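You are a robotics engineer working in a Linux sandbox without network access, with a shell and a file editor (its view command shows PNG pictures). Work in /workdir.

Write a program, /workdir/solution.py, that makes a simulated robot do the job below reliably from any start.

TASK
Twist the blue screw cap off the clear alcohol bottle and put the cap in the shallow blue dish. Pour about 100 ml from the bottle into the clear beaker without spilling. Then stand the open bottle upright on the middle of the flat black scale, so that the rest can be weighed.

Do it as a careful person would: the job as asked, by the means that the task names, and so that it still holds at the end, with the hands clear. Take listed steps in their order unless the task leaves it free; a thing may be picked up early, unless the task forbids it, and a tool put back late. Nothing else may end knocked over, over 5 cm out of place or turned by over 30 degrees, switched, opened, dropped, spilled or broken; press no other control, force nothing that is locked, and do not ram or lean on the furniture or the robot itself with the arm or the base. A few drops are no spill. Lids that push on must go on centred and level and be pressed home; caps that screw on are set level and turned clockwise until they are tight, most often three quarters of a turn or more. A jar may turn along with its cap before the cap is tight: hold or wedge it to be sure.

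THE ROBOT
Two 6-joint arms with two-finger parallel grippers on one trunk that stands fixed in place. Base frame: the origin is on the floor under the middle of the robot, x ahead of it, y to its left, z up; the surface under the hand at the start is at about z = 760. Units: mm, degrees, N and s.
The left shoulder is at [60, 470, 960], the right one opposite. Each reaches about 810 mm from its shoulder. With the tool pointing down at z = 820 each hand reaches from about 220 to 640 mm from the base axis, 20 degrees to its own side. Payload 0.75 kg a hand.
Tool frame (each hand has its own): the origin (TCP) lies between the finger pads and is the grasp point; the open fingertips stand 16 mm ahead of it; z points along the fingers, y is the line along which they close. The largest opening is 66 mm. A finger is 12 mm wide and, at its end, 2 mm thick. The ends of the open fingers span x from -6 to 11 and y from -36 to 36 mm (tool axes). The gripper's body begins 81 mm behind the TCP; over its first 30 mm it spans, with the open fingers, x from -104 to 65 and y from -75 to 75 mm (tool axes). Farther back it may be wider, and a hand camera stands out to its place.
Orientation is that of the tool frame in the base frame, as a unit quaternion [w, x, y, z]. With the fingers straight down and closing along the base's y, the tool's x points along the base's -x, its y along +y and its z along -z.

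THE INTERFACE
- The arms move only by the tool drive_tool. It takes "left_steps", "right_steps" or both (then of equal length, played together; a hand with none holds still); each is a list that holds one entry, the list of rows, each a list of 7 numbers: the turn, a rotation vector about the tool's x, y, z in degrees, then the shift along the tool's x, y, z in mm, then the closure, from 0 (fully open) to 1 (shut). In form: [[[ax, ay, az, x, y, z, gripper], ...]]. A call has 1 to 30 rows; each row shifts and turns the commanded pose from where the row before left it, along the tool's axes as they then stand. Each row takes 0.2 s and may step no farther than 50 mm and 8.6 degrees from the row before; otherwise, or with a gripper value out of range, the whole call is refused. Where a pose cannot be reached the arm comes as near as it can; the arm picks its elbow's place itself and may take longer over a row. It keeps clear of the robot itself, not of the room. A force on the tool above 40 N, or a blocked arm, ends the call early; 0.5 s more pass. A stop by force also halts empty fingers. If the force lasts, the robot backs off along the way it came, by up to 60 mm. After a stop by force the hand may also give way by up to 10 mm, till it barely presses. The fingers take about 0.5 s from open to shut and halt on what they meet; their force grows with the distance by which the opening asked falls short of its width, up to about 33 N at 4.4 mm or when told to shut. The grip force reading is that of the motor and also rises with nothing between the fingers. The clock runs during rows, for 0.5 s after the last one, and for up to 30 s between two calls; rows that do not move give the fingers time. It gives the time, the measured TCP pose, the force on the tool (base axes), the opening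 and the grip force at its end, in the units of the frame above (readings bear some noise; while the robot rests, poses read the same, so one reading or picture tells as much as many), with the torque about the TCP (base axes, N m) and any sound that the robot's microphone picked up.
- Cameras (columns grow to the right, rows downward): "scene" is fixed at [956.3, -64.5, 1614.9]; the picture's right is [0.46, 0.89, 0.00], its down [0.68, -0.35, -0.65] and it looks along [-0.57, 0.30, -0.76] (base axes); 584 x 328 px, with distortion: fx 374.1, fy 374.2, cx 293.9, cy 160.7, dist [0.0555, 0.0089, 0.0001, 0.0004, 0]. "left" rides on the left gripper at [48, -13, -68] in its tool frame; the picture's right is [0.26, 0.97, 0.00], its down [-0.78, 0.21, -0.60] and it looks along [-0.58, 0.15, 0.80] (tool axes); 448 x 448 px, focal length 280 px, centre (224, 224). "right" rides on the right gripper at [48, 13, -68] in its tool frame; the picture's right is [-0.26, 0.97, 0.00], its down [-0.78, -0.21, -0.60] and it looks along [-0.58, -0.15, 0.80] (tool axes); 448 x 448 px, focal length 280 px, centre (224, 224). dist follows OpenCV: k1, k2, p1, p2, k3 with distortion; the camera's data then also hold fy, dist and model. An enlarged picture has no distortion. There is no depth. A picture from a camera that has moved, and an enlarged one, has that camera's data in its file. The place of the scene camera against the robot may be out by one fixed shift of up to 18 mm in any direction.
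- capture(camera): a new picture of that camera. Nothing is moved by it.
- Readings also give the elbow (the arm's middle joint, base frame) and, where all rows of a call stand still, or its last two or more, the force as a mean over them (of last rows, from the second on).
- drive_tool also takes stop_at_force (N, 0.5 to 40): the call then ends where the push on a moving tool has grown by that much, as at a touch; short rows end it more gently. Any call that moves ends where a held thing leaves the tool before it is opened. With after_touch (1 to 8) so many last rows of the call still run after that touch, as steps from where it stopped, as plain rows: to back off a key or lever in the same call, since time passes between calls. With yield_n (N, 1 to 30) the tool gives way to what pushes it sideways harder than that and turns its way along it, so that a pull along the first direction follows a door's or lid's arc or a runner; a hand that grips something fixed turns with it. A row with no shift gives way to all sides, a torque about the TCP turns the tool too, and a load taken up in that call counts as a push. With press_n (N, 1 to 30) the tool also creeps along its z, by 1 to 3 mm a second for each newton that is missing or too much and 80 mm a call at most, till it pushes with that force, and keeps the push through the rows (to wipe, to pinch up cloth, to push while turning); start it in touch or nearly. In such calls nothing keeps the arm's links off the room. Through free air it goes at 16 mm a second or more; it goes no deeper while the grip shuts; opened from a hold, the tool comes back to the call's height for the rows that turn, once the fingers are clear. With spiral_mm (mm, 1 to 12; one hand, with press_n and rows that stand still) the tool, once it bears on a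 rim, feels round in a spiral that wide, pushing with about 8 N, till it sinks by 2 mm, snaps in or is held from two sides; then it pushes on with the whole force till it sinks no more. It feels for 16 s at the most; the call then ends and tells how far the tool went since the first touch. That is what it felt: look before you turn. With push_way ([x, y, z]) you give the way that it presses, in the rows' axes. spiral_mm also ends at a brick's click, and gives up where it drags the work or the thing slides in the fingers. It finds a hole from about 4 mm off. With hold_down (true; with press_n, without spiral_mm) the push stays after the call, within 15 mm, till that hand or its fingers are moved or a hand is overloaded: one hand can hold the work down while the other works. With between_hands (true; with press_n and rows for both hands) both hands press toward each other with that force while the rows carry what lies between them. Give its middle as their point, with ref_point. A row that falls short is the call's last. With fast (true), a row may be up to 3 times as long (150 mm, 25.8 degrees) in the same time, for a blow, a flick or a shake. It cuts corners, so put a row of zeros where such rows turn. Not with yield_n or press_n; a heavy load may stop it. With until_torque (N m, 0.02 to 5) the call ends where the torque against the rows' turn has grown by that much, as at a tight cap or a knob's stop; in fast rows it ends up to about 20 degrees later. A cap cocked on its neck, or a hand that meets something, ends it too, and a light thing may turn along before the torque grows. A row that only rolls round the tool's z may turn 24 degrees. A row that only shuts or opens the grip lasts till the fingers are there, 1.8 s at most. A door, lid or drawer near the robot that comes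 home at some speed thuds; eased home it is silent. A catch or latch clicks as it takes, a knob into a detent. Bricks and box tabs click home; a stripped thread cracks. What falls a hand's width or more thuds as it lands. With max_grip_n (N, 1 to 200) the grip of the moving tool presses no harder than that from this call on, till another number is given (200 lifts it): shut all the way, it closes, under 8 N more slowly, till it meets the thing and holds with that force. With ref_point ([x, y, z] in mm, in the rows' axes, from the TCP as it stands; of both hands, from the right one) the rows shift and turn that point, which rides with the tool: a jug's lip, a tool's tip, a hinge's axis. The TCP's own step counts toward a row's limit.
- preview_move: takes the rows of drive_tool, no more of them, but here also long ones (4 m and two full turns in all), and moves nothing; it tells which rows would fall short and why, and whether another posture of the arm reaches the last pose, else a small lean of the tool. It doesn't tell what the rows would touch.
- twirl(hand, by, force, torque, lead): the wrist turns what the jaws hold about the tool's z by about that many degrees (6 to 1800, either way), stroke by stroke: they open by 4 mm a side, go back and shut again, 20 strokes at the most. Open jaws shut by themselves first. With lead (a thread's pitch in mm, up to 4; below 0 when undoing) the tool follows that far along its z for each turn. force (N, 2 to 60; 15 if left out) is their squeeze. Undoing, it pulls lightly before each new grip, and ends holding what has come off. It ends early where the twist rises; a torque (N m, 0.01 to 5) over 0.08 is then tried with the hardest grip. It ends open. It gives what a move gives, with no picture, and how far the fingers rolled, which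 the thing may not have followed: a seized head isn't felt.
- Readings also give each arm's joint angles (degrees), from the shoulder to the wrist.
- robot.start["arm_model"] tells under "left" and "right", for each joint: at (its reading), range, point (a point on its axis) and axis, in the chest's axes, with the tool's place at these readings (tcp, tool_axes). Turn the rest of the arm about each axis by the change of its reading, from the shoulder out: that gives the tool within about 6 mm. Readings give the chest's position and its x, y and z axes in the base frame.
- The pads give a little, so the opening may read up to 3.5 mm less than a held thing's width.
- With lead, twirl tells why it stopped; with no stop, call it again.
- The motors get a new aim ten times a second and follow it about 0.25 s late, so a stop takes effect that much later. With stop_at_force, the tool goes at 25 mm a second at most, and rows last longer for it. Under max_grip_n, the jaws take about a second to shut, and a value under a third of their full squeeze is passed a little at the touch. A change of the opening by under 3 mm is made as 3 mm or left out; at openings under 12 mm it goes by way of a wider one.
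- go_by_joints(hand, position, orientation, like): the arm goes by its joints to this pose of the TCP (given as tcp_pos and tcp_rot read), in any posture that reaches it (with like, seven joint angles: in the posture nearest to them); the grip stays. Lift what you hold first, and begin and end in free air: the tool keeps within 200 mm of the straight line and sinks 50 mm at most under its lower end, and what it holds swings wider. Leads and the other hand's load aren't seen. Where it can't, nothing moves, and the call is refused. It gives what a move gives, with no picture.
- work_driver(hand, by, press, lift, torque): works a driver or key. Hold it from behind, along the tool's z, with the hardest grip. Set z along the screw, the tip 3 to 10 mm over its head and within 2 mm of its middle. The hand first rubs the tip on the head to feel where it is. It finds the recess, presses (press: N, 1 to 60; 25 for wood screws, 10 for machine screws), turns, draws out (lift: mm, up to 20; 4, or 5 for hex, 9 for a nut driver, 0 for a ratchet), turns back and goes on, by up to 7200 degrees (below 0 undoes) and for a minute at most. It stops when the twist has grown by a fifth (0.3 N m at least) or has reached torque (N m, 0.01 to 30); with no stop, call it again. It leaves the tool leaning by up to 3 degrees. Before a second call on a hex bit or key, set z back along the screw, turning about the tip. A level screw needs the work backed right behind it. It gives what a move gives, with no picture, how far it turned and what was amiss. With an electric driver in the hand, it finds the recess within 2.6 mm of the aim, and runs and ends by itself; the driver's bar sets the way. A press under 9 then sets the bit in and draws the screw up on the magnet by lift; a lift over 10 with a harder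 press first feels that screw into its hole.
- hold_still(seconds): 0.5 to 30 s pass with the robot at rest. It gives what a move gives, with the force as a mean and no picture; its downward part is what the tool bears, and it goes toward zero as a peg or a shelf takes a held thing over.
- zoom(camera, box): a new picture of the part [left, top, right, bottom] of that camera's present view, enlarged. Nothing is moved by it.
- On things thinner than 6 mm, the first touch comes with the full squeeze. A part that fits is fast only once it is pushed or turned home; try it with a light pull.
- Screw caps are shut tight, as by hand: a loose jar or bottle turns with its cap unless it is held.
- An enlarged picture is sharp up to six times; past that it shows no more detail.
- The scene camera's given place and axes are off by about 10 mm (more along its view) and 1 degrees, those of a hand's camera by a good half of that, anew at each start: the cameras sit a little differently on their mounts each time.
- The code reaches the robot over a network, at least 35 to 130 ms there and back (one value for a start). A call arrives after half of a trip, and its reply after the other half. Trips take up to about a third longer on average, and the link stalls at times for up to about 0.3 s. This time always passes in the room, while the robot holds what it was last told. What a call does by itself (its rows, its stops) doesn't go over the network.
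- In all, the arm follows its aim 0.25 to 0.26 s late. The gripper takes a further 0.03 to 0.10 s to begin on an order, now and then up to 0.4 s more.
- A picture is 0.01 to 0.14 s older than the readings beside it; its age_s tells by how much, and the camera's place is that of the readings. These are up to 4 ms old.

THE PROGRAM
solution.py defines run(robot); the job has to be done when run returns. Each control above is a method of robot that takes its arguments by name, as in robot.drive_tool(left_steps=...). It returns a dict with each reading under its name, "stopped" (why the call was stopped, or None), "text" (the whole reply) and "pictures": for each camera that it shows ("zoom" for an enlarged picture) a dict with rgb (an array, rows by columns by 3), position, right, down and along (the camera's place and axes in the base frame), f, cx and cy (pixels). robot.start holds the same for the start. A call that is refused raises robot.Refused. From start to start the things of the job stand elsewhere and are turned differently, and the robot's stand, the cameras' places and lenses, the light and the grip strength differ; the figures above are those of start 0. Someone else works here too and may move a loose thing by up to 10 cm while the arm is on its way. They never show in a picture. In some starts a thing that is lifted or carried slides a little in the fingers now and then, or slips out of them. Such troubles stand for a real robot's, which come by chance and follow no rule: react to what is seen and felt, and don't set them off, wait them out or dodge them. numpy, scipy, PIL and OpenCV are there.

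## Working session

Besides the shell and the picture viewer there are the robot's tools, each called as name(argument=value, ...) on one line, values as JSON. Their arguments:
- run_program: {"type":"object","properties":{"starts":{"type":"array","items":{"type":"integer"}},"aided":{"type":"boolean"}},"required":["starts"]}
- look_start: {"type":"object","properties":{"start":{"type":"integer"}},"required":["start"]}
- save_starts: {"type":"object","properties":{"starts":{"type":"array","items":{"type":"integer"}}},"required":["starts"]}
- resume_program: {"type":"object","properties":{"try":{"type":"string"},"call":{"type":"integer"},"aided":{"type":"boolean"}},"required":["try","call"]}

Start 0 reads:
time: 0.0
left_tcp_pos: [297.2, 746.2, 1049.7]
left_tcp_rot: [-0.011, 0.0, 1.0, -0.014]
left_force: [0.8, 0.7, 0.7]
left_torque: [-0.02, 0.0, 0.0]
left_gripper_width: 66.0
left_finger_force: 0.1
left_joint angles: [-49.4, 2.3, 0.0, 89.3, 0.0, 90.6, -49.4]
left_elbow: [107.0, 524.0, 1257.0]
right_tcp_pos: [281.9, -66.7, 1060.0]
right_tcp_rot: [-0.003, 0.0, 1.0, -0.006]
right_force: [0.3, 0.3, -0.3]
right_torque: [0.03, 0.01, 0.01]
right_gripper_width: 66.0
right_finger_force: 0.0
right_joint angles: [61.2, 21.6, 0.0, 60.2, 0.0, 98.9, 61.2]
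right_elbow: [140.1, -325.0, 1217.1]
chest position: [0.0, -0.1, 960.1]
chest axes: [[1.0, -0.0002, 0.0], [0.0002, 1.0, 0.0], [0.0, 0.0, 1.0]]
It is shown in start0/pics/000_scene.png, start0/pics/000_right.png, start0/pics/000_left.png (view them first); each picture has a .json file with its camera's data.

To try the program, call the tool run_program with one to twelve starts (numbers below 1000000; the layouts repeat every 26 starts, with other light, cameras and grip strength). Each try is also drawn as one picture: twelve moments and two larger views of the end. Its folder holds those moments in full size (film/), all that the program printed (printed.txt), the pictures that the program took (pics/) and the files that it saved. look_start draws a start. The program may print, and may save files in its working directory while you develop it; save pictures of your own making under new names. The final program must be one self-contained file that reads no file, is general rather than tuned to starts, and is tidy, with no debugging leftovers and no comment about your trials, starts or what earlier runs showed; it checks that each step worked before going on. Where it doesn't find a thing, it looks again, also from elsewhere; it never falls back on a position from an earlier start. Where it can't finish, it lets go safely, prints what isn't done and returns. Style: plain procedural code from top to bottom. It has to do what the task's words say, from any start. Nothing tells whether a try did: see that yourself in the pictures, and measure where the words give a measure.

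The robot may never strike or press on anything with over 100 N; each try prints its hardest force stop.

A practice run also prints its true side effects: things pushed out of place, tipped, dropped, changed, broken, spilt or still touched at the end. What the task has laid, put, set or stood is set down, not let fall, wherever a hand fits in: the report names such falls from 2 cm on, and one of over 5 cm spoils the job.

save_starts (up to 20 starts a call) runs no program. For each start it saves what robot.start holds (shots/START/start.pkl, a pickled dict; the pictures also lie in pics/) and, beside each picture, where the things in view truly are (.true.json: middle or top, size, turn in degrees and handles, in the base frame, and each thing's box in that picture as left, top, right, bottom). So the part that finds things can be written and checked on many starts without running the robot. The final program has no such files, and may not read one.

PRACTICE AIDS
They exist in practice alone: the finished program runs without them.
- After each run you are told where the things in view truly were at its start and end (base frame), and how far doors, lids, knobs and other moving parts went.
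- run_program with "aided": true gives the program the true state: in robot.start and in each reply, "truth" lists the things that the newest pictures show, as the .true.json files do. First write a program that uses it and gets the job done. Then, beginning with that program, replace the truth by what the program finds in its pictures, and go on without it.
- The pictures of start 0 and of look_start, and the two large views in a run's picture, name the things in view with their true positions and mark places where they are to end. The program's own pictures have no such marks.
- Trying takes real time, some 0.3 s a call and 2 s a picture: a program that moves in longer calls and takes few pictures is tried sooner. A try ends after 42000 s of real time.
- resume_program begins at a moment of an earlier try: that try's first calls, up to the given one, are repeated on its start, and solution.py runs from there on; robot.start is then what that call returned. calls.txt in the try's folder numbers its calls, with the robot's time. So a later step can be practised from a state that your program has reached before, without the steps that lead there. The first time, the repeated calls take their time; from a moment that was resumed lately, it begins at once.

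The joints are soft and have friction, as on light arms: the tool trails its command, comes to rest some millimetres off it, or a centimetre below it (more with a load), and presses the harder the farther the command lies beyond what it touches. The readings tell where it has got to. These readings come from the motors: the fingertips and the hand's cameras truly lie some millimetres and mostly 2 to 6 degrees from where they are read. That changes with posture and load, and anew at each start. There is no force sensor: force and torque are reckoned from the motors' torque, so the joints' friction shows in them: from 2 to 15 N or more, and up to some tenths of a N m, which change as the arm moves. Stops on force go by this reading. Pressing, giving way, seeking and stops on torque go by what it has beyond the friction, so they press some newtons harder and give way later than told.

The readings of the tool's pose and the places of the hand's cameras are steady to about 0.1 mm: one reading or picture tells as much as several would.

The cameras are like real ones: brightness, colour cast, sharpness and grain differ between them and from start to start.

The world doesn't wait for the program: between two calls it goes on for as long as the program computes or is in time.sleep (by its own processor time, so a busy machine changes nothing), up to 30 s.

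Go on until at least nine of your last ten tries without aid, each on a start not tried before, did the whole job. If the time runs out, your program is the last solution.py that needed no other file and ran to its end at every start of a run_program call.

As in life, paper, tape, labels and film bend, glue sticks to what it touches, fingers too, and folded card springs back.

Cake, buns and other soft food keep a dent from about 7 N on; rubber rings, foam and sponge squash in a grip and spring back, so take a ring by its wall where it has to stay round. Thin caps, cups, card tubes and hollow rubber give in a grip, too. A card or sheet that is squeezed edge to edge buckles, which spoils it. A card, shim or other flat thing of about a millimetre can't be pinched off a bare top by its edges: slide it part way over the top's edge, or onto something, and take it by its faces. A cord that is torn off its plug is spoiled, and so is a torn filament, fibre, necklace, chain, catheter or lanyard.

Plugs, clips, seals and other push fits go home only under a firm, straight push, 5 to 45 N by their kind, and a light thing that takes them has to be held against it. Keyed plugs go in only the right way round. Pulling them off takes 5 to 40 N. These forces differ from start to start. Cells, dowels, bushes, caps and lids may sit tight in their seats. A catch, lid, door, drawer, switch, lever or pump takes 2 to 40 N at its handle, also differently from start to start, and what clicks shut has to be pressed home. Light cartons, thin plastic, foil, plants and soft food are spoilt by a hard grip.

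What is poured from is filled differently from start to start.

```bash
cd /workdir; ls -laR . | head -50; cat start0/pics/*.json; nproc; free -g; python3 -c "import numpy, scipy, cv2, PIL, sys; print(sys.version, numpy.__version__, scipy.__version__, cv2.__version__)"
```

```text
.:
total 16
drwxr-xr-x  4 agent agent 4096 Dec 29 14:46 .
drwxr-xr-x 22 root  root  4096 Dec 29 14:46 ..
drwxr-xr-x  2 agent agent 4096 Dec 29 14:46 pics
drwxr-xr-x  3 agent agent 4096 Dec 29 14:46 start0

./pics:
total 8
drwxr-xr-x 2 agent agent 4096 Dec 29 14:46 .
drwxr-xr-x 4 agent agent 4096 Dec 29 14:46 ..

./start0:
total 12
drwxr-xr-x 3 agent agent 4096 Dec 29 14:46 .
drwxr-xr-x 4 agent agent 4096 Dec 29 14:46 ..
drwxr-xr-x 2 agent agent 4096 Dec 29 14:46 pics

./start0/pics:
total 848
drwxr-xr-x 2 agent agent   4096 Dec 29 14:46 .
drwxr-xr-x 3 agent agent   4096 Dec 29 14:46 ..
-rw-r--r-- 1 agent agent    194 Jan  1  1970 000_left.json
-rw-r--r-- 1 agent agent 276419 Jan  1  1970 000_left.png
-rw-r--r-- 1 agent agent    196 Jan  1  1970 000_right.json
-rw-r--r-- 1 agent agent 262193 Jan  1  1970 000_right.png
-rw-r--r-- 1 agent agent    270 Jan  1  1970 000_scene.json
-rw-r--r-- 1 agent agent 300766 Jan  1  1970 000_scene.png
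{"position": [250.7, 735.9, 1119.1], "right": [-0.2574, 0.9661, -0.0204], "down": [0.79, 0.2225, 0.5713], "along": [0.5564, 0.131, -0.8205], "f": 279.9, "cx": 224.0, "cy": 224.0, "age_s": 0.131}{"position": [234.8, -52.6, 1128.1], "right": [0.2561, 0.9666, -0.0131], "down": [0.78, -0.1986, 0.5935], "along": [0.5711, -0.1622, -0.8048], "f": 279.9, "cx": 224.0, "cy": 224.0, "age_s": 0.111}{"position": [956.3, -64.5, 1614.9], "right": [0.4637, 0.886, 0.0], "down": [0.6764, -0.354, -0.6459], "along": [-0.5723, 0.2995, -0.7634], "f": 374.1, "cx": 293.9, "cy": 160.7, "fy": 374.2, "dist": [0.0555, 0.0089, 0.0001, 0.0004, 0], "model": "radial", "age_s": 0.133}2
               total        used        free      shared  buff/cache   available
Mem:               3           0           3           0           0           3
Swap:              0           0           0
3.13.15 (main, Aug  5 2026, 12:25:43) [GCC 15.3.0] 2.3.5 1.16.1 4.12.0
```

View /workdir/start0/pics/000_scene.png

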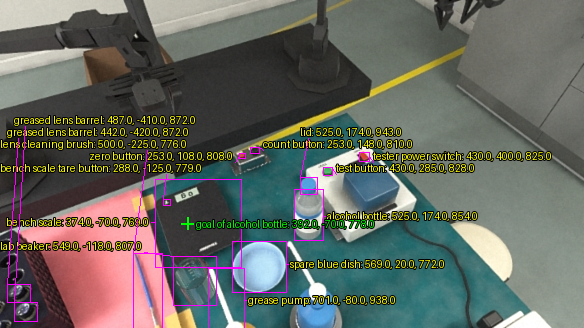

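View /workdir/start0/pics/000_right.png

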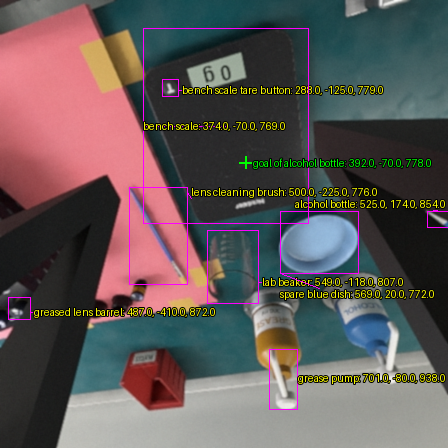

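View /workdir/start0/pics/000_left.png

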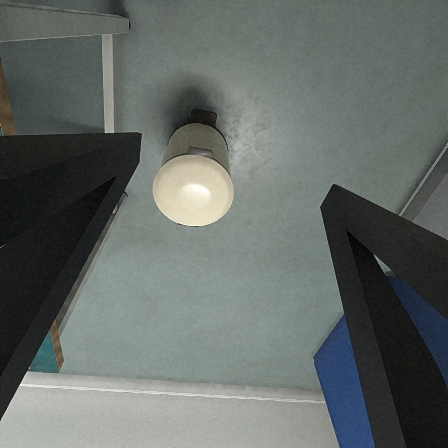

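save_starts(starts=[0,1,2,3,4,5,6,7,8,9,10,11,12,13,14,15,16,17,18,19])

```text
shots/0: start.pkl, pics/000_scene.true.json, pics/000_right.true.json, pics/000_left.true.json
shots/1: start.pkl, pics/000_scene.true.json, pics/000_right.true.json, pics/000_left.true.json
shots/2: start.pkl, pics/000_scene.true.json, pics/000_right.true.json, pics/000_left.true.json
shots/3: start.pkl, pics/000_scene.true.json, pics/000_right.true.json, pics/000_left.true.json
shots/4: start.pkl, pics/000_scene.true.json, pics/000_right.true.json, pics/000_left.true.json
shots/5: start.pkl, pics/000_scene.true.json, pics/000_right.true.json, pics/000_left.true.json
shots/6: start.pkl, pics/000_scene.true.json, pics/000_right.true.json, pics/000_left.true.json
shots/7: start.pkl, pics/000_scene.true.json, pics/000_right.true.json, pics/000_left.true.json
shots/8: start.pkl, pics/000_scene.true.json, pics/000_right.true.json, pics/000_left.true.json
shots/9: start.pkl, pics/000_scene.true.json, pics/000_right.true.json, pics/000_left.true.json
shots/10: start.pkl, pics/000_scene.true.json, pics/000_right.true.json, pics/000_left.true.json
shots/11: start.pkl, pics/000_scene.true.json, pics/000_right.true.json, pics/000_left.true.json
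shots/12: start.pkl, pics/000_scene.true.json, pics/000_right.true.json, pics/000_left.true.json
shots/13: start.pkl, pics/000_scene.true.json, pics/000_right.true.json, pics/000_left.true.json
shots/14: start.pkl, pics/000_scene.true.json, pics/000_right.true.json, pics/000_left.true.json
shots/15: start.pkl, pics/000_scene.true.json, pics/000_right.true.json, pics/000_left.true.json
shots/16: start.pkl, pics/000_scene.true.json, pics/000_right.true.json, pics/000_left.true.json
shots/17: start.pkl, pics/000_scene.true.json, pics/000_right.true.json, pics/000_left.true.json
shots/18: start.pkl, pics/000_scene.true.json, pics/000_right.true.json, pics/000_left.true.json
shots/19: start.pkl, pics/000_scene.true.json, pics/000_right.true.json, pics/000_left.true.json
```

save_starts(starts=[20,21,22,23,24,25,26,27,28,29,30,31,32,33,34,35,36,37,38,39])

```text
shots/20: start.pkl, pics/000_scene.true.json, pics/000_right.true.json, pics/000_left.true.json
shots/21: start.pkl, pics/000_scene.true.json, pics/000_right.true.json, pics/000_left.true.json
shots/22: start.pkl, pics/000_scene.true.json, pics/000_right.true.json, pics/000_left.true.json
shots/23: start.pkl, pics/000_scene.true.json, pics/000_right.true.json, pics/000_left.true.json
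shots/24: start.pkl, pics/000_scene.true.json, pics/000_right.true.json, pics/000_left.true.json
shots/25: start.pkl, pics/000_scene.true.json, pics/000_right.true.json, pics/000_left.true.json
shots/26: start.pkl, pics/000_scene.true.json, pics/000_right.true.json, pics/000_left.true.json
shots/27: start.pkl, pics/000_scene.true.json, pics/000_right.true.json, pics/000_left.true.json
shots/28: start.pkl, pics/000_scene.true.json, pics/000_right.true.json, pics/000_left.true.json
shots/29: start.pkl, pics/000_scene.true.json, pics/000_right.true.json, pics/000_left.true.json
shots/30: start.pkl, pics/000_scene.true.json, pics/000_right.true.json, pics/000_left.true.json
shots/31: start.pkl, pics/000_scene.true.json, pics/000_right.true.json, pics/000_left.true.json
shots/32: start.pkl, pics/000_scene.true.json, pics/000_right.true.json, pics/000_left.true.json
shots/33: start.pkl, pics/000_scene.true.json, pics/000_right.true.json, pics/000_left.true.json
shots/34: start.pkl, pics/000_scene.true.json, pics/000_right.true.json, pics/000_left.true.json
shots/35: start.pkl, pics/000_scene.true.json, pics/000_right.true.json, pics/000_left.true.json
shots/36: start.pkl, pics/000_scene.true.json, pics/000_right.true.json, pics/000_left.true.json
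shots/37: start.pkl, pics/000_scene.true.json, pics/000_right.true.json, pics/000_left.true.json
shots/38: start.pkl, pics/000_scene.true.json, pics/000_right.true.json, pics/000_left.true.json
shots/39: start.pkl, pics/000_scene.true.json, pics/000_right.true.json, pics/000_left.true.json
```

```bash
cd /workdir; ls shots/0 shots/0/pics; cat shots/0/pics/000_scene.true.json; echo; python3 -c "
import pickle, numpy as np
s=pickle.load(open('shots/0/start.pkl','rb'))
for k,v in s.items():
    if k=='pictures':
        for c,p in v.items(): print(c,{kk:(vv.shape if kk=='rgb' else vv) for kk,vv in p.items()})
    else: print(k,':',v)
"
```

```text
shots/0:
pics
start.pkl

shots/0/pics:
000_left.json
000_left.png
000_left.true.json
000_right.json
000_right.png
000_right.true.json
000_scene.json
000_scene.png
000_scene.true.json
{"time_s": 0.0, "things": [{"name": "alcohol bottle", "centre": [525.0, 174.0, 854.0], "size": [68.0, 68.0, 188.0], "yaw": -119.0, "tilt": 0, "foot_top_z": [760.0, 948.0], "box": [294, 189, 323, 240]}, {"name": "spare dish", "top": [569.0, 20.0, 764.0], "size": [78.0, 78.0], "yaw": -90.0}, {"name": "lab beaker", "centre": [549.0, -118.0, 807.0], "size": [75.0, 71.0, 95.0], "yaw": -90.0, "tilt": 0, "foot_top_z": [760.0, 855.0], "box": [173, 256, 216, 305]}, {"name": "bench scale pan", "top": [392.0, -70.0, 778.0], "size": [146.0, 140.0], "yaw": -90.0}, {"name": "bench scale tare button", "centre": [288.0, -125.0, 779.0], "handles": [[288.0, -125.0, 781.0]], "moves": "slides", "axis": [0.0, 0.0, -1.0], "now": -0.0, "shut_open": [0.0, 2.0], "box": [163, 199, 170, 205]}, {"name": "bench scale", "centre": [374.0, -70.0, 769.0], "size": [170.0, 220.0, 18.0], "yaw": -90.0, "tilt": 0, "foot_top_z": [760.0, 778.0], "box": [155, 179, 241, 267]}, {"name": "zero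 button", "centre": [253.0, 108.0, 808.0], "handles": [[253.0, 108.0, 812.0]], "moves": "slides", "axis": [0.0, 0.0, -1.0], "now": -0.0, "shut_open": [0.0, 4.0], "box": [239, 153, 245, 158]}, {"name": "count button", "centre": [253.0, 148.0, 810.0], "handles": [[253.0, 148.0, 814.0]], "moves": "slides", "axis": [0.0, 0.0, -1.0], "now": -0.0, "shut_open": [0.0, 6.0], "box": [250, 147, 259, 153]}, {"name": "lid", "centre": [525.0, 174.0, 943.0], "size": [34.0, 34.0, 16.0], "yaw": -119.0, "tilt": 0, "foot_top_z": [935.0, 951.0], "box": [300, 177, 317, 194]}, {"name": "lens cleaning brush", "centre": [500.0, -225.0, 776.0], "size": [210.0, 9.0, 8.0], "yaw": 2.0, "tilt": 0, "foot_top_z": [772.0, 780.0], "box": [133, 253, 162, 332]}, {"name": "spare blue dish", "centre": [569.0, 20.0, 772.0], "size": [123.0, 120.0, 25.0], "yaw": -90.0, "tilt": 0, "foot_top_z": [760.0, 785.0], "box": [232, 241, 286, 292]}, {"name": "greased lens barrel", "centre": [442.0, -420.0, 872.0], "size": [24.0, 24.0, 36.0], "yaw": -136.0, "tilt": 0, "foot_top_z": [854.0, 890.0], "box": [7, 284, 30, 302]}, {"name": "grease pump", "centre": [701.0, -80.0, 938.0], "handles": [[730.0, -80.0, 947.0]], "moves": "slides", "axis": [0.0, 0.0, -1.0], "now": -0.0, "shut_open": [0.0, 13.0], "box": [208, 268, 244, 330]}, {"name": "tester power switch", "centre": [430.0, 400.0, 825.0], "handles": [[421.0, 400.0, 828.0], [439.0, 400.0, 828.0]], "moves": "turns", "axis": [0.0, -1.0, 0.0], "pivot": [430.0, 400.0, 824.0], "now": 0.0, "shut_open": [0.0, 24.0], "box": [359, 152, 369, 161]}, {"name": "test button", "centre": [430.0, 285.0, 828.0], "handles": [[430.0, 285.0, 832.0]], "moves": "slides", "axis": [0.0, 0.0, -1.0], "now": -0.0, "shut_open": [0.0, 4.0], "box": [323, 167, 332, 175]}, {"name": "greased lens barrel",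 "centre": [487.0, -410.0, 872.0], "size": [24.0, 24.0, 36.0], "yaw": 154.0, "tilt": 0, "foot_top_z": [854.0, 890.0], "box": [14, 302, 37, 321]}]}
stopped : None
text : time: 0.0
left_tcp_pos: [297.2, 746.2, 1049.7]
left_tcp_rot: [-0.011, 0.0, 1.0, -0.014]
left_force: [0.8, 0.7, 0.7]
left_torque: [-0.02, 0.0, 0.0]
left_gripper_width: 66.0
left_finger_force: 0.1
left_joint angles: [-49.4, 2.3, 0.0, 89.3, 0.0, 90.6, -49.4]
left_elbow: [107.0, 524.0, 1257.0]
right_tcp_pos: [281.9, -66.7, 1060.0]
right_tcp_rot: [-0.003, 0.0, 1.0, -0.006]
right_force: [0.3, 0.3, -0.3]
right_torque: [0.03, 0.01, 0.01]
right_gripper_width: 66.0
right_finger_force: 0.0
right_joint angles: [61.2, 21.6, 0.0, 60.2, 0.0, 98.9, 61.2]
right_elbow: [140.1, -325.0, 1217.1]
chest position: [0.0, -0.1, 960.1]
chest axes: [[1.0, -0.0002, 0.0], [0.0002, 1.0, 0.0], [0.0, 0.0, 1.0]]
time : 0.0
left_tcp_pos : [297.2, 746.2, 1049.7]
left_tcp_rot : [-0.011, 0.0, 1.0, -0.014]
left_force : [0.8, 0.7, 0.7]
left_torque : [-0.02, 0.0, 0.0]
left_gripper_width : 66.0
left_finger_force : 0.1
left_joint angles : [-49.4, 2.3, 0.0, 89.3, 0.0, 90.6, -49.4]
left_elbow : [107.0, 524.0, 1257.0]
right_tcp_pos : [281.9, -66.7, 1060.0]
right_tcp_rot : [-0.003, 0.0, 1.0, -0.006]
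right_force : [0.3, 0.3, -0.3]
right_torque : [0.03, 0.01, 0.01]
right_gripper_width : 66.0
right_finger_force : 0.0
right_joint angles : [61.2, 21.6, 0.0, 60.2, 0.0, 98.9, 61.2]
right_elbow : [140.1, -325.0, 1217.1]
chest position : [0.0, -0.1, 960.1]
chest axes : [[1.0, -0.0002, 0.0], [0.0002, 1.0, 0.0], [0.0, 0.0, 1.0]]
scene {'position': array([ 956.3,  -64.5, 1614.9]), 'right': array([0.4637, 0.886 , 0.    ]), 'down': array([ 0.6764, -0.354 , -0.6459]), 'along': array([-0.5723,  0.2995, -0.7634]), 'f': 374.1, 'cx': 293.9, 'cy': 160.7, 'fy': 374.2, 'dist': array([0.0555, 0.0089, 0.0001, 0.0004, 0.    ]), 'model': 'radial', 'age_s': 0.133, 'rgb': (328, 584, 3)}
right {'position': array([ 234.8,  -52.6, 1128.1]), 'right': array([ 0.2561,  0.9666, -0.0131]), 'down': array([ 0.78  , -0.1986,  0.5935]), 'along': array([ 0.5711, -0.1622, -0.8048]), 'f': 279.9, 'cx': 224.0, 'cy': 224.0, 'age_s': 0.111, 'rgb': (448, 448, 3)}
left {'position': array([ 250.7,  735.9, 1119.1]), 'right': array([-0.2574,  0.9661, -0.0204]), 'down': array([0.79  , 0.2225, 0.5713]), 'along': array([ 0.5564,  0.131 , -0.8205]), 'f': 279.9, 'cx': 224.0, 'cy': 224.0, 'age_s': 0.131, 'rgb': (448, 448, 3)}
arm_model : {'left': {'at': [-49.39, 2.25, 0.0, 89.28, 0.02, 90.55, -49.36], 'range': [[-175.0, 175.0], [-104.0, 70.0], [0.0, 0.0], [2.0, 178.0], [-175.0, 175.0], [-105.0, 126.0], [-175.0, 175.0]], 'point': [[60.0, 470.0, -48.0], [60.0, 470.0, 0.0], [60.0, 470.0, 0.0], [106.4, 524.1, 297.4], [236.5, 675.9, 292.1], [301.6, 751.8, 289.4], [299.2, 748.9, 184.7]], 'axis': [[0.0, 0.0, -1.0], [-0.7592, 0.6509, 0.0], [0.0, 0.0, 0.0], [-0.7592, 0.6509, 0.0], [-0.6507, -0.7589, 0.0268], [-0.7592, 0.6509, -0.0004], [0.0234, 0.0279, 0.9993]], 'slides': [False, False, False, False, False, False, False], 'tcp': [297.0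, 746.2, 89.8], 'tool_axes': [[-0.9997, -0.001, 0.0226], [-0.0017, 0.9996, -0.0279], [-0.0226, -0.0279, -0.9994]]}, 'right': {'at': [61.2, 21.64, 0.0, 60.18, -0.03, 98.94, 61.17], 'range': [[-175.0, 175.0], [-104.0, 70.0], [0.0, 0.0], [2.0, 178.0], [-175.0, 175.0], [-105.0, 126.0], [-175.0, 175.0]], 'point': [[60.0, -470.0, -48.1], [60.0, -470.0, 0.0], [60.0, -470.0, 0.0], [140.0, -324.5, 256.9], [235.3, -151.1, 285.4], [283.0, -64.3, 299.6], [282.4, -65.6, 194.9]], 'axis': [[0.0, 0.0, 1.0], [-0.8763, 0.4817, 0.0], [0.0, 0.0, 0.0], [-0.8763, 0.4817, 0.0], [0.4768, 0.8674, 0.1423], [-0.8763, 0.4818, -0.0005], [-0.006, -0.0118, -0.9999]], 'slides': [False, False, False, False, False, False, False], 'tcp': [281.9, -66.7, 99.9], 'tool_axes': [[-1.0, 0.0004, 0.0052], [0.0003, 0.9999, -0.0118], [-0.0052, -0.0118, -0.9999]]}}
```

```bash
cd /workdir; cat > lay.py <<'E'
import json,pickle,numpy as np,sys
for i in range(40):
    th={}
    for c in ['scene','right','left']:
        for t in json.load(open(f'shots/{i}/pics/000_{c}.true.json'))['things']:
            th.setdefault(t['name'],t)
    s=pickle.load(open(f'shots/{i}/start.pkl','rb'))
    def f(n,k='centre'):
        t=th.get(n)
        return None if t is None else ([int(x) for x in t.get(k,t.get('top'))],[int(x) for x in t.get('size',[])],int(t.get('yaw',0)))
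    print(i,'bot',f('alcohol bottle'),'lid',f('lid')[0:2] if f('lid') else None,'beak',f('lab beaker'),'dish',f('spare blue dish'),'pan',f('bench scale pan'))
    print('    L',s['left_tcp_pos'],'R',s['right_tcp_pos'],'chest',s['chest position'],'cam',s['pictures']['scene']['position'],s['pictures']['scene']['f'],s['pictures']['scene']['rgb'].shape, 'pump',f('grease pump')[0] if f('grease pump') else None)
E
python3 lay.py
python3 -c "
from PIL import Image
for k in range(0,3):
    W=Image.new('RGB',(584*3,328*4))
    for j in range(12):
        i=k*12+j
        W.paste(Image.open(f'shots/{i}/pics/000_scene.png'),((j%3)*584,(j//3)*328))
    W.save(f'/tmp/sc{k}.png')
"
```

```text
0 bot ([525, 174, 854], [68, 68, 188], -119) lid ([525, 174, 943], [34, 34, 16]) beak ([549, -118, 807], [75, 71, 95], -90) dish ([569, 20, 772], [123, 120, 25], -90) pan ([392, -70, 778], [146, 140], -90)
    L [297.2, 746.2, 1049.7] R [281.9, -66.7, 1060.0] chest [0.0, -0.1, 960.1] cam [ 956.3  -64.5 1614.9] 374.1 (328, 584, 3) pump [701, -80, 938]
1 bot ([362, 189, 854], [68, 68, 188], -80) lid ([362, 189, 943], [34, 34, 16]) beak ([533, -118, 807], [75, 71, 95], -90) dish ([553, 20, 772], [123, 120, 25], -90) pan ([376, -70, 778], [146, 140], -90)
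    L [285.2, 210.6, 1126.9] R [281.0, -71.4, 1060.3] chest [-0.1, 0.0, 960.0] cam [ -39.   400.3 1500.7] 441.7 (328, 584, 3) pump [701, -80, 938]
2 bot ([530, 127, 854], [68, 68, 188], 66) lid ([530, 127, 943], [34, 34, 16]) beak ([551, -168, 807], [75, 71, 95], -90) dish ([571, -30, 772], [123, 120, 25], -90) pan ([394, -120, 778], [146, 140], -90)
    L [313.0, 166.1, 1061.2] R [324.1, -143.5, 1060.5] chest [0.0, -0.0, 960.1] cam [ 695.2 -574.  1350.3] 365.5 (328, 584, 3) pump [701, -130, 938]
3 bot ([476, 35, 854], [68, 68, 188], -155) lid ([476, 35, 943], [34, 34, 16]) beak ([586, -167, 807], [75, 71, 95], -163) dish ([611, -30, 772], [123, 120, 25], -90) pan ([434, -120, 778], [146, 140], -90)
    L [343.7, 698.5, 1049.9] R [316.3, -160.1, 1061.3] chest [-0.0, 0.0, 960.0] cam [ 752.7  957.6 1992.4] 441.7 (328, 584, 3) pump None
4 bot ([392, 100, 854], [68, 68, 188], 83) lid ([392, 100, 943], [34, 34, 16]) beak ([574, -58, 807], [75, 71, 95], -31) dish ([583, 93, 772], [123, 120, 25], 176) pan ([370, -70, 778], [146, 140], -90)
    L [301.3, 187.8, 1131.8] R [282.2, -65.9, 1060.2] chest [0.1, 0.0, 960.1] cam [ 491.7  565.3 1484.4] 441.7 (328, 584, 3) pump None
5 bot ([475, 120, 854], [68, 68, 188], -106) lid ([475, 120, 943], [34, 34, 16]) beak ([584, -68, 807], [75, 71, 95], -90) dish None pan ([427, -20, 778], [146, 140], -90)
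    L [294.3, 197.5, 1126.7] R [270.2, -104.9, 1112.0] chest [0.2, 0.1, 960.1] cam [1039.8   83.  1360.8] 351.0 (328, 584, 3) pump None
6 bot ([474, 195, 854], [68, 68, 188], -67) lid ([474, 195, 943], [34, 34, 16]) beak ([555, -84, 807], [75, 71, 95], 168) dish ([561, 55, 772], [123, 120, 25], 30) pan ([360, -20, 778], [146, 140], -90)
    L [354.5, 222.6, 1061.4] R [277.5, -84.1, 1061.0] chest [-0.1, -0.1, 960.1] cam [ 638.1 -385.  1527.4] 346.8 (328, 584, 3) pump None
7 bot ([409, 237, 854], [68, 68, 188], -69) lid ([409, 237, 943], [34, 34, 16]) beak ([585, -68, 807], [75, 71, 95], -90) dish ([605, 70, 772], [123, 120, 25], -90) pan ([428, -20, 778], [146, 140], -90)
    L [309.1, 282.5, 1126.4] R [286.8, -44.9, 1059.5] chest [0.0, 0.0, 960.1] cam [ 950.4   96.4 1489.7] 332.2 (328, 584, 3) pump None
8 bot ([509, 212, 854], [68, 68, 188], 179) lid ([509, 212, 943], [34, 34, 16]) beak ([599, -18, 807], [75, 71, 95], -90) dish None pan ([442, 30, 778], [146, 140], -90)
    L [269.8, 230.1, 1153.4] R [286.8, -44.6, 1060.2] chest [-0.1, 0.1, 960.0] cam [ 976.5  -40.2 1450. ] 343.5 (328, 584, 3) pump None
9 bot ([535, 191, 854], [68, 68, 188], -16) lid ([535, 190, 944], [34, 34, 16]) beak ([584, -118, 807], [75, 71, 95], -90) dish ([604, 20, 772], [123, 120, 25], -90) pan ([427, -70, 778], [146, 140], -90)
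    L [319.3, 153.9, 1061.0] R [275.8, -90.2, 1060.8] chest [-0.1, 0.1, 959.9] cam [ 630.6  655.4 1328.6] 441.7 (328, 584, 3) pump None
10 bot ([348, 111, 854], [68, 68, 188], -62) lid ([348, 111, 943], [34, 34, 16]) beak ([531, -111, 807], [75, 71, 95], 8) dish ([553, 20, 772], [123, 120, 25], -90) pan ([376, -70, 778], [146, 140], -90)
    L [310.5, 170.4, 1061.4] R [274.2, -94.3, 1061.3] chest [0.2, -0.0, 960.0] cam [ 801.8  -92.9 1563.9] 321.2 (328, 584, 3) pump None
11 bot ([355, 129, 854], [68, 68, 188], -15) lid ([355, 129, 943], [34, 34, 16]) beak ([571, -118, 807], [75, 71, 95], -90) dish None pan ([414, -70, 778], [146, 140], -90)
    L [263.3, 122.9, 1083.3] R [273.6, -97.9, 1061.0] chest [-0.0, 0.1, 960.1] cam [ 914.6  266.7 1439.2] 368.3 (328, 584, 3) pump [701, -80, 938]
12 bot ([405, 62, 854], [68, 68, 188], 135) lid ([405, 62, 943], [34, 34, 16]) beak ([576, -218, 807], [75, 71, 95], -90) dish None pan ([419, -170, 778], [146, 140], -90)
    L [267.9, 111.7, 1117.3] R [263.9, -120.7, 1095.0] chest [-0.1, -0.1, 959.9] cam [ 635.5  467.2 1451.7] 441.7 (328, 584, 3) pump None
13 bot ([493, 85, 854], [68, 68, 188], -166) lid ([493, 85, 943], [34, 34, 16]) beak ([581, -183, 807], [75, 71, 95], -159) dish ([561, -49, 772], [123, 120, 25], -90) pan ([353, -120, 778], [146, 140], -90)
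    L [322.1, 147.6, 1061.2] R [311.7, -168.4, 1106.3] chest [-0.1, 0.2, 960.1] cam [ 766.6 -357.7 1549.8] 322.1 (328, 584, 3) pump None
14 bot ([322, 240, 854], [68, 68, 188], -8) lid ([322, 240, 943], [34, 34, 16]) beak ([527, -71, 807], [75, 71, 95], 5) dish ([520, 103, 772], [123, 120, 25], -90) pan ([343, 13, 778], [146, 140], -90)
    L [371.0, 338.1, 1124.9] R [289.5, -18.9, 1058.6] chest [-0.1, 0.1, 960.0] cam [ 778.8 -249.5 1486.7] 316.0 (328, 584, 3) pump [701, -30, 938]
15 bot ([318, 120, 854], [68, 68, 188], 16) lid ([318, 120, 943], [34, 34, 16]) beak ([532, -132, 807], [75, 71, 95], -61) dish ([543, 20, 772], [123, 120, 25], -90) pan ([366, -70, 778], [146, 140], -90)
    L [312.8, 166.2, 1061.4] R [323.7, -144.4, 1061.6] chest [0.2, 0.1, 959.9] cam [ 805.4   35.3 1560.7] 325.6 (328, 584, 3) pump None
16 bot ([352, 199, 854], [68, 68, 188], -14) lid ([352, 199, 943], [34, 34, 16]) beak ([552, -118, 807], [75, 71, 95], -90) dish ([572, 20, 772], [123, 120, 25], -90) pan ([395, -70, 778], [146, 140], -90)
    L [346.8, 233.9, 1060.9] R [279.2, -77.9, 1094.4] chest [0.0, 0.0, 960.0] cam [  479.3 -1106.1  1949.4] 441.7 (328, 584, 3) pump None
17 bot ([335, 106, 854], [68, 68, 188], 125) lid ([335, 106, 943], [34, 34, 16]) beak ([529, -118, 807], [75, 71, 95], -90) dish ([514, 113, 772], [123, 120, 25], 135) pan ([372, -70, 778], [146, 140], -90)
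    L [320.8, 151.0, 1061.1] R [276.5, -87.1, 1060.2] chest [-0.1, -0.2, 960.1] cam [ 738.4  482.4 1383.4] 392.9 (328, 584, 3) pump None
18 bot ([366, 131, 854], [68, 68, 188], -38) lid ([366, 131, 943], [34, 34, 16]) beak ([568, -54, 807], [75, 71, 95], 0) dish ([575, 88, 772], [123, 120, 25], 95) pan ([363, -20, 778], [146, 140], -90)
    L [387.9, 291.0, 1086.8] R [275.8, -90.2, 1060.0] chest [-0.1, -0.1, 960.1] cam [ 907.   358.2 1438.7] 374.5 (328, 584, 3) pump None
19 bot ([402, 31, 854], [68, 68, 188], 41) lid ([402, 31, 943], [34, 34, 16]) beak ([596, -218, 807], [75, 71, 95], -90) dish ([616, -80, 772], [123, 120, 25], -90) pan ([439, -170, 778], [146, 140], -90)
    L [284.6, 59.0, 1089.6] R [320.6, -149.9, 1060.8] chest [-0.0, -0.0, 960.0] cam [ 790.9 -457.3 1519.5] 325.1 (328, 584, 3) pump [701, -180, 938]
20 bot ([332, 96, 854], [68, 68, 188], -71) lid ([332, 96, 943], [34, 34, 16]) beak ([512, -98, 807], [75, 71, 95], -100) dish None pan ([310, -70, 778], [146, 140], -90)
    L [312.8, 166.5, 1084.3] R [396.2, -469.7, 1079.0] chest [-0.1, 0.1, 960.0] cam [ 663.3 -586.  1547.9] 391.2 (328, 584, 3) pump None
21 bot ([387, 130, 854], [68, 68, 188], -51) lid ([387, 130, 943], [34, 34, 16]) beak ([538, -68, 807], [75, 71, 95], -90) dish ([558, 70, 772], [123, 120, 25], -90) pan ([381, -20, 778], [146, 140], -90)
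    L [307.9, 175.6, 1061.4] R [286.0, -49.0, 1060.4] chest [0.0, 0.0, 960.0] cam [ 941.4 -257.5 1330.8] 359.2 (328, 584, 3) pump None
22 bot ([386, 121, 854], [68, 68, 188], 68) lid ([386, 121, 943], [34, 34, 16]) beak ([548, -118, 807], [75, 71, 95], -90) dish ([568, 20, 772], [123, 120, 25], -90) pan ([391, -70, 778], [146, 140], -90)
    L [266.1, 116.9, 1110.6] R [280.2, -73.4, 1060.6] chest [0.0, -0.1, 960.0] cam [ 801.2 -242.3 1529. ] 327.3 (328, 584, 3) pump [701, -80, 938]
23 bot ([403, 154, 854], [68, 68, 188], -6) lid ([403, 154, 943], [34, 34, 16]) beak ([504, -140, 807], [75, 71, 95], 95) dish ([535, 70, 772], [123, 120, 25], 115) pan ([319, -70, 778], [146, 140], -90)
    L [263.8, 121.6, 1116.9] R [270.4, -105.0, 1060.9] chest [0.1, 0.1, 960.0] cam [ 850.4 -529.6 1795.3] 441.7 (328, 584, 3) pump None
24 bot ([379, 171, 854], [68, 68, 188], -24) lid ([379, 171, 943], [34, 34, 16]) beak ([548, -128, 807], [75, 71, 95], 164) dish ([564, 49, 772], [123, 120, 25], -21) pan ([362, -70, 778], [146, 140], -90)
    L [353.5, 224.0, 1061.1] R [282.4, -67.3, 1091.2] chest [-0.1, 0.2, 960.0] cam [ 780.8 -499.1 1854.1] 441.7 (328, 584, 3) pump None
25 bot ([371, 143, 854], [68, 68, 188], -43) lid ([371, 143, 943], [34, 34, 16]) beak ([581, -68, 807], [75, 71, 95], -90) dish None pan ([424, -20, 778], [146, 140], -90)
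    L [290.3, 203.0, 1113.4] R [285.9, -47.9, 1082.9] chest [0.1, 0.1, 959.8] cam [ 556.6 -462.  1509.2] 391.6 (328, 584, 3) pump [701, -30, 938]
26 bot ([525, 174, 854], [68, 68, 188], -119) lid ([525, 174, 943], [34, 34, 16]) beak ([549, -118, 807], [75, 71, 95], -90) dish ([569, 20, 772], [123, 120, 25], -90) pan ([392, -70, 778], [146, 140], -90)
    L [323.7, 143.7, 1061.1] R [281.9, -67.3, 1059.8] chest [0.0, 0.1, 960.0] cam [ 960.2 -193.1 1374.7] 376.2 (328, 584, 3) pump None
27 bot ([362, 189, 854], [68, 68, 188], -80) lid ([362, 189, 943], [34, 34, 16]) beak ([533, -118, 807], [75, 71, 95], -90) dish ([553, 20, 772], [123, 120, 25], -90) pan ([376, -70, 778], [146, 140], -90)
    L [332.8, 254.3, 1103.1] R [284.9, -54.7, 1096.2] chest [0.0, 0.0, 960.1] cam [ 905.9  -26.8 1478.7] 325.4 (328, 584, 3) pump [701, -80, 938]
28 bot ([530, 127, 854], [68, 68, 188], 66) lid ([530, 127, 943], [34, 34, 16]) beak ([551, -168, 807], [75, 71, 95], -90) dish ([571, -30, 772], [123, 120, 25], -90) pan ([394, -120, 778], [146, 140], -90)
    L [309.7, 172.0, 1081.9] R [324.9, -141.7, 1060.4] chest [-0.0, -0.0, 960.1] cam [ 771.4  416.  1436.8] 441.7 (328, 584, 3) pump [701, -130, 938]
29 bot ([476, 35, 854], [68, 68, 188], -155) lid ([476, 35, 943], [34, 34, 16]) beak ([586, -167, 807], [75, 71, 95], -163) dish None pan ([434, -120, 778], [146, 140], -90)
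    L [279.3, 78.1, 1092.5] R [313.4, -165.4, 1087.4] chest [-0.0, -0.1, 960.1] cam [1587.4  -62.5 1896.9] 441.7 (328, 584, 3) pump None
30 bot ([392, 100, 854], [68, 68, 188], 83) lid ([392, 100, 943], [34, 34, 16]) beak ([574, -58, 807], [75, 71, 95], -31) dish None pan ([370, -70, 778], [146, 140], -90)
    L [299.6, 190.5, 1125.8] R [282.5, -65.9, 1098.5] chest [-0.1, 0.1, 960.0] cam [ 877.   445.1 1342.6] 388.6 (328, 584, 3) pump None
31 bot ([475, 120, 854], [68, 68, 188], -106) lid ([475, 120, 943], [34, 34, 16]) beak ([584, -68, 807], [75, 71, 95], -90) dish ([604, 70, 772], [123, 120, 25], -90) pan ([427, -20, 778], [146, 140], -90)
    L [360.6, 212.6, 1060.6] R [276.3, -87.5, 1060.2] chest [-0.1, -0.1, 960.0] cam [ 519.9  655.3 1389.7] 441.7 (328, 584, 3) pump None
32 bot ([474, 195, 854], [68, 68, 188], -67) lid ([474, 195, 943], [34, 34, 16]) beak ([555, -84, 807], [75, 71, 95], 168) dish ([561, 55, 772], [123, 120, 25], 30) pan ([360, -20, 778], [146, 140], -90)
    L [306.8, 177.4, 1128.5] R [277.2, -85.0, 1061.0] chest [0.0, -0.1, 959.8] cam [ 738.6 -391.9 1457.4] 347.1 (328, 584, 3) pump None
33 bot ([409, 237, 854], [68, 68, 188], -69) lid ([409, 237, 943], [34, 34, 16]) beak ([585, -68, 807], [75, 71, 95], -90) dish ([605, 70, 772], [123, 120, 25], -90) pan ([428, -20, 778], [146, 140], -90)
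    L [337.8, 246.5, 1083.0] R [285.6, -52.2, 1060.0] chest [-0.0, -0.0, 960.1] cam [ 833.4 -207.6 1515.3] 319.1 (328, 584, 3) pump None
34 bot ([509, 212, 854], [68, 68, 188], 179) lid ([509, 212, 943], [34, 34, 16]) beak ([599, -18, 807], [75, 71, 95], -90) dish None pan ([442, 30, 778], [146, 140], -90)
    L [283.8, 212.4, 1124.8] R [285.4, -51.9, 1060.4] chest [0.1, -0.1, 960.2] cam [ 564.6 -316.5 1573.6] 406.8 (328, 584, 3) pump None
35 bot ([535, 191, 854], [68, 68, 188], -16) lid ([535, 190, 944], [34, 34, 16]) beak ([584, -118, 807], [75, 71, 95], -90) dish None pan ([427, -70, 778], [146, 140], -90)
    L [293.2, 749.4, 1047.7] R [277.0, -85.5, 1061.1] chest [0.0, -0.0, 960.0] cam [ 702.3  889.1 1638.5] 441.7 (328, 584, 3) pump [701, -80, 938]
36 bot ([348, 111, 854], [68, 68, 188], -62) lid ([348, 111, 943], [34, 34, 16]) beak ([531, -111, 807], [75, 71, 95], 8) dish ([553, 20, 772], [123, 120, 25], -90) pan ([376, -70, 778], [146, 140], -90)
    L [321.1, 148.6, 1060.9] R [281.6, -68.8, 1095.1] chest [-0.2, 0.1, 959.9] cam [ 905.  -349.9 1856.3] 441.7 (328, 584, 3) pump None
37 bot ([355, 129, 854], [68, 68, 188], -15) lid ([355, 129, 943], [34, 34, 16]) beak ([571, -118, 807], [75, 71, 95], -90) dish None pan ([414, -70, 778], [146, 140], -90)
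    L [386.4, 245.0, 1060.3] R [328.6, -132.6, 1061.1] chest [0.3, 0.0, 960.1] cam [ 670.3 -517.8 1400.1] 349.7 (328, 584, 3) pump [701, -80, 938]
38 bot ([405, 62, 854], [68, 68, 188], 135) lid ([405, 62, 943], [34, 34, 16]) beak ([576, -218, 807], [75, 71, 95], -90) dish ([596, -80, 772], [123, 120, 25], -90) pan ([419, -170, 778], [146, 140], -90)
    L [280.9, 73.8, 1085.1] R [309.3, -172.4, 1061.8] chest [0.2, 0.2, 960.1] cam [ 782.1 -702.9 1803. ] 441.7 (328, 584, 3) pump [701, -180, 938]
39 bot ([493, 85, 854], [68, 68, 188], -166) lid ([493, 85, 943], [34, 34, 16]) beak ([581, -183, 807], [75, 71, 95], -159) dish ([561, -49, 772], [123, 120, 25], -90) pan ([353, -120, 778], [146, 140], -90)
    L [321.9, 148.2, 1061.1] R [271.6, -101.3, 1060.5] chest [0.1, -0.1, 960.0] cam [ 799.2 -315.  1548.1] 322.7 (328, 584, 3) pump None
```

View /tmp/sc0.png

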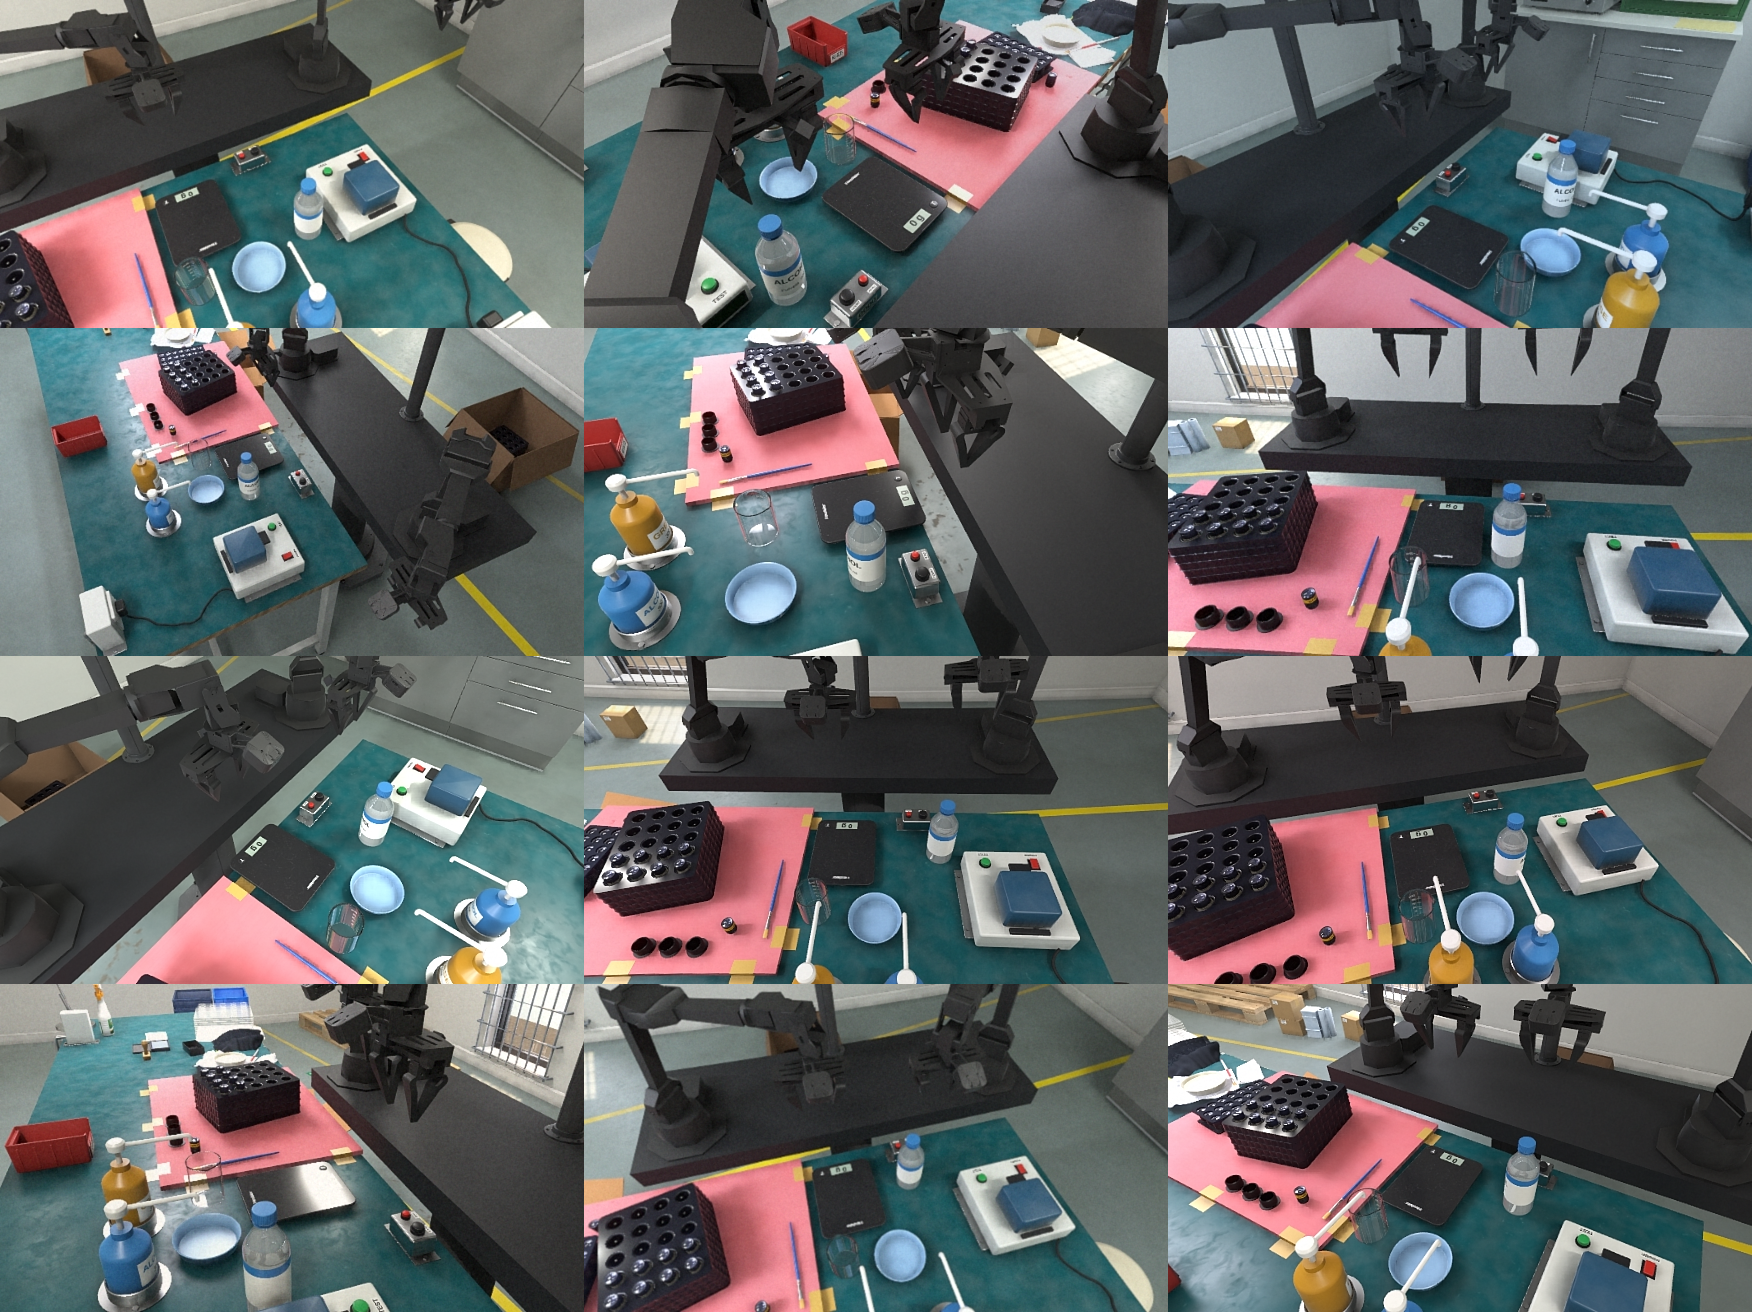

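```bash
cd /workdir; cat > solution.py <<'E'
import numpy as np, cv2
def run(robot):
    print(robot.start.keys())
    tr = robot.start.get("truth")
    print(tr)
    for t in tr if isinstance(tr, list) else []:
        if t['name'] in ('alcohol bottle','lab beaker','spare blue dish','bench scale') and 'box' in t:
            print(t)
    print(dir(robot))
E
python3 - <<'E'
import json
names={}
for i in range(40):
    for c in ['scene','right','left']:
        for t in json.load(open(f'/workdir/shots/{i}/pics/000_{c}.true.json'))['things']:
            names.setdefault(t['name'],[]).append((i,t))
for n,v in names.items():
    print(n,len(v),v[0][1])
E
```

```text
alcohol bottle 120 {'name': 'alcohol bottle', 'centre': [525.0, 174.0, 854.0], 'size': [68.0, 68.0, 188.0], 'yaw': -119.0, 'tilt': 0, 'foot_top_z': [760.0, 948.0], 'box': [294, 189, 323, 240]}
spare dish 120 {'name': 'spare dish', 'top': [569.0, 20.0, 764.0], 'size': [78.0, 78.0], 'yaw': -90.0}
lab beaker 120 {'name': 'lab beaker', 'centre': [549.0, -118.0, 807.0], 'size': [75.0, 71.0, 95.0], 'yaw': -90.0, 'tilt': 0, 'foot_top_z': [760.0, 855.0], 'box': [173, 256, 216, 305]}
bench scale pan 120 {'name': 'bench scale pan', 'top': [392.0, -70.0, 778.0], 'size': [146.0, 140.0], 'yaw': -90.0}
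bench scale tare button 117 {'name': 'bench scale tare button', 'centre': [288.0, -125.0, 779.0], 'handles': [[288.0, -125.0, 781.0]], 'moves': 'slides', 'axis': [0.0, 0.0, -1.0], 'now': -0.0, 'shut_open': [0.0, 2.0], 'box': [163, 199, 170, 205]}
bench scale 117 {'name': 'bench scale', 'centre': [374.0, -70.0, 769.0], 'size': [170.0, 220.0, 18.0], 'yaw': -90.0, 'tilt': 0, 'foot_top_z': [760.0, 778.0], 'box': [155, 179, 241, 267]}
zero button 114 {'name': 'zero button', 'centre': [253.0, 108.0, 808.0], 'handles': [[253.0, 108.0, 812.0]], 'moves': 'slides', 'axis': [0.0, 0.0, -1.0], 'now': -0.0, 'shut_open': [0.0, 4.0], 'box': [239, 153, 245, 158]}
count button 120 {'name': 'count button', 'centre': [253.0, 148.0, 810.0], 'handles': [[253.0, 148.0, 814.0]], 'moves': 'slides', 'axis': [0.0, 0.0, -1.0], 'now': -0.0, 'shut_open': [0.0, 6.0], 'box': [250, 147, 259, 153]}
lid 120 {'name': 'lid', 'centre': [525.0, 174.0, 943.0], 'size': [34.0, 34.0, 16.0], 'yaw': -119.0, 'tilt': 0, 'foot_top_z': [935.0, 951.0], 'box': [300, 177, 317, 194]}
lens cleaning brush 114 {'name': 'lens cleaning brush', 'centre': [500.0, -225.0, 776.0], 'size': [210.0, 9.0, 8.0], 'yaw': 2.0, 'tilt': 0, 'foot_top_z': [772.0, 780.0], 'box': [133, 253, 162, 332]}
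spare blue dish 87 {'name': 'spare blue dish', 'centre': [569.0, 20.0, 772.0], 'size': [123.0, 120.0, 25.0], 'yaw': -90.0, 'tilt': 0, 'foot_top_z': [760.0, 785.0], 'box': [232, 241, 286, 292]}
greased lens barrel 183 {'name': 'greased lens barrel', 'centre': [442.0, -420.0, 872.0], 'size': [24.0, 24.0, 36.0], 'yaw': -136.0, 'tilt': 0, 'foot_top_z': [854.0, 890.0], 'box': [7, 284, 30, 302]}
grease pump 39 {'name': 'grease pump', 'centre': [701.0, -80.0, 938.0], 'handles': [[730.0, -80.0, 947.0]], 'moves': 'slides', 'axis': [0.0, 0.0, -1.0], 'now': -0.0, 'shut_open': [0.0, 13.0], 'box': [208, 268, 244, 330]}
tester power switch 87 {'name': 'tester power switch', 'centre': [430.0, 400.0, 825.0], 'handles': [[421.0, 400.0, 828.0], [439.0, 400.0, 828.0]], 'moves': 'turns', 'axis': [0.0, -1.0, 0.0], 'pivot': [430.0, 400.0, 824.0], 'now': 0.0, 'shut_open': [0.0, 24.0], 'box': [359, 152, 369, 161]}
test button 111 {'name': 'test button', 'centre': [430.0, 285.0, 828.0], 'handles': [[430.0, 285.0, 832.0]], 'moves': 'slides', 'axis': [0.0, 0.0, -1.0], 'now': -0.0, 'shut_open': [0.0, 4.0], 'box': [323, 167, 332, 175]}
tester hood 105 {'name': 'tester hood', 'centre': [536.0, 340.0, 862.0], 'handles': [[474.0, 340.0, 871.0]], 'moves': 'turns', 'axis': [0.0, 1.0, 0.0], 'pivot': [596.0, 340.0, 828.0], 'now': -0.0, 'shut_open': [0.0, 100.0], 'box': [-2, 241, 17, 268]}
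sample lens barrel 6 {'name': 'sample lens barrel', 'centre': [585.0, -350.0, 790.0], 'size': [24.0, 24.0, 36.0], 'yaw': -90.0, 'tilt': 0, 'foot_top_z': [772.0, 808.0]}
alcohol pump 27 {'name': 'alcohol pump', 'centre': [754.0, 130.0, 918.0], 'handles': [[780.0, 130.0, 927.0]], 'moves': 'slides', 'axis': [0.0, 0.0, -1.0], 'now': -0.0, 'shut_open': [0.0, 13.0], 'box': [449, 200, 527, 244]}
top blister tray 9 {'name': 'top blister tray', 'centre': [412.0, -397.0, 862.0], 'size': [198.0, 248.0, 20.0], 'yaw': -77.0, 'tilt': 0, 'foot_top_z': [852.0, 872.0], 'box': [-17, 158, 114, 286]}
stacked blister tray 6 {'name': 'stacked blister tray', 'centre': [412.0, -396.0, 842.0], 'size': [198.0, 248.0, 20.0], 'yaw': -77.0, 'tilt': 0, 'foot_top_z': [832.0, 852.0]}
```

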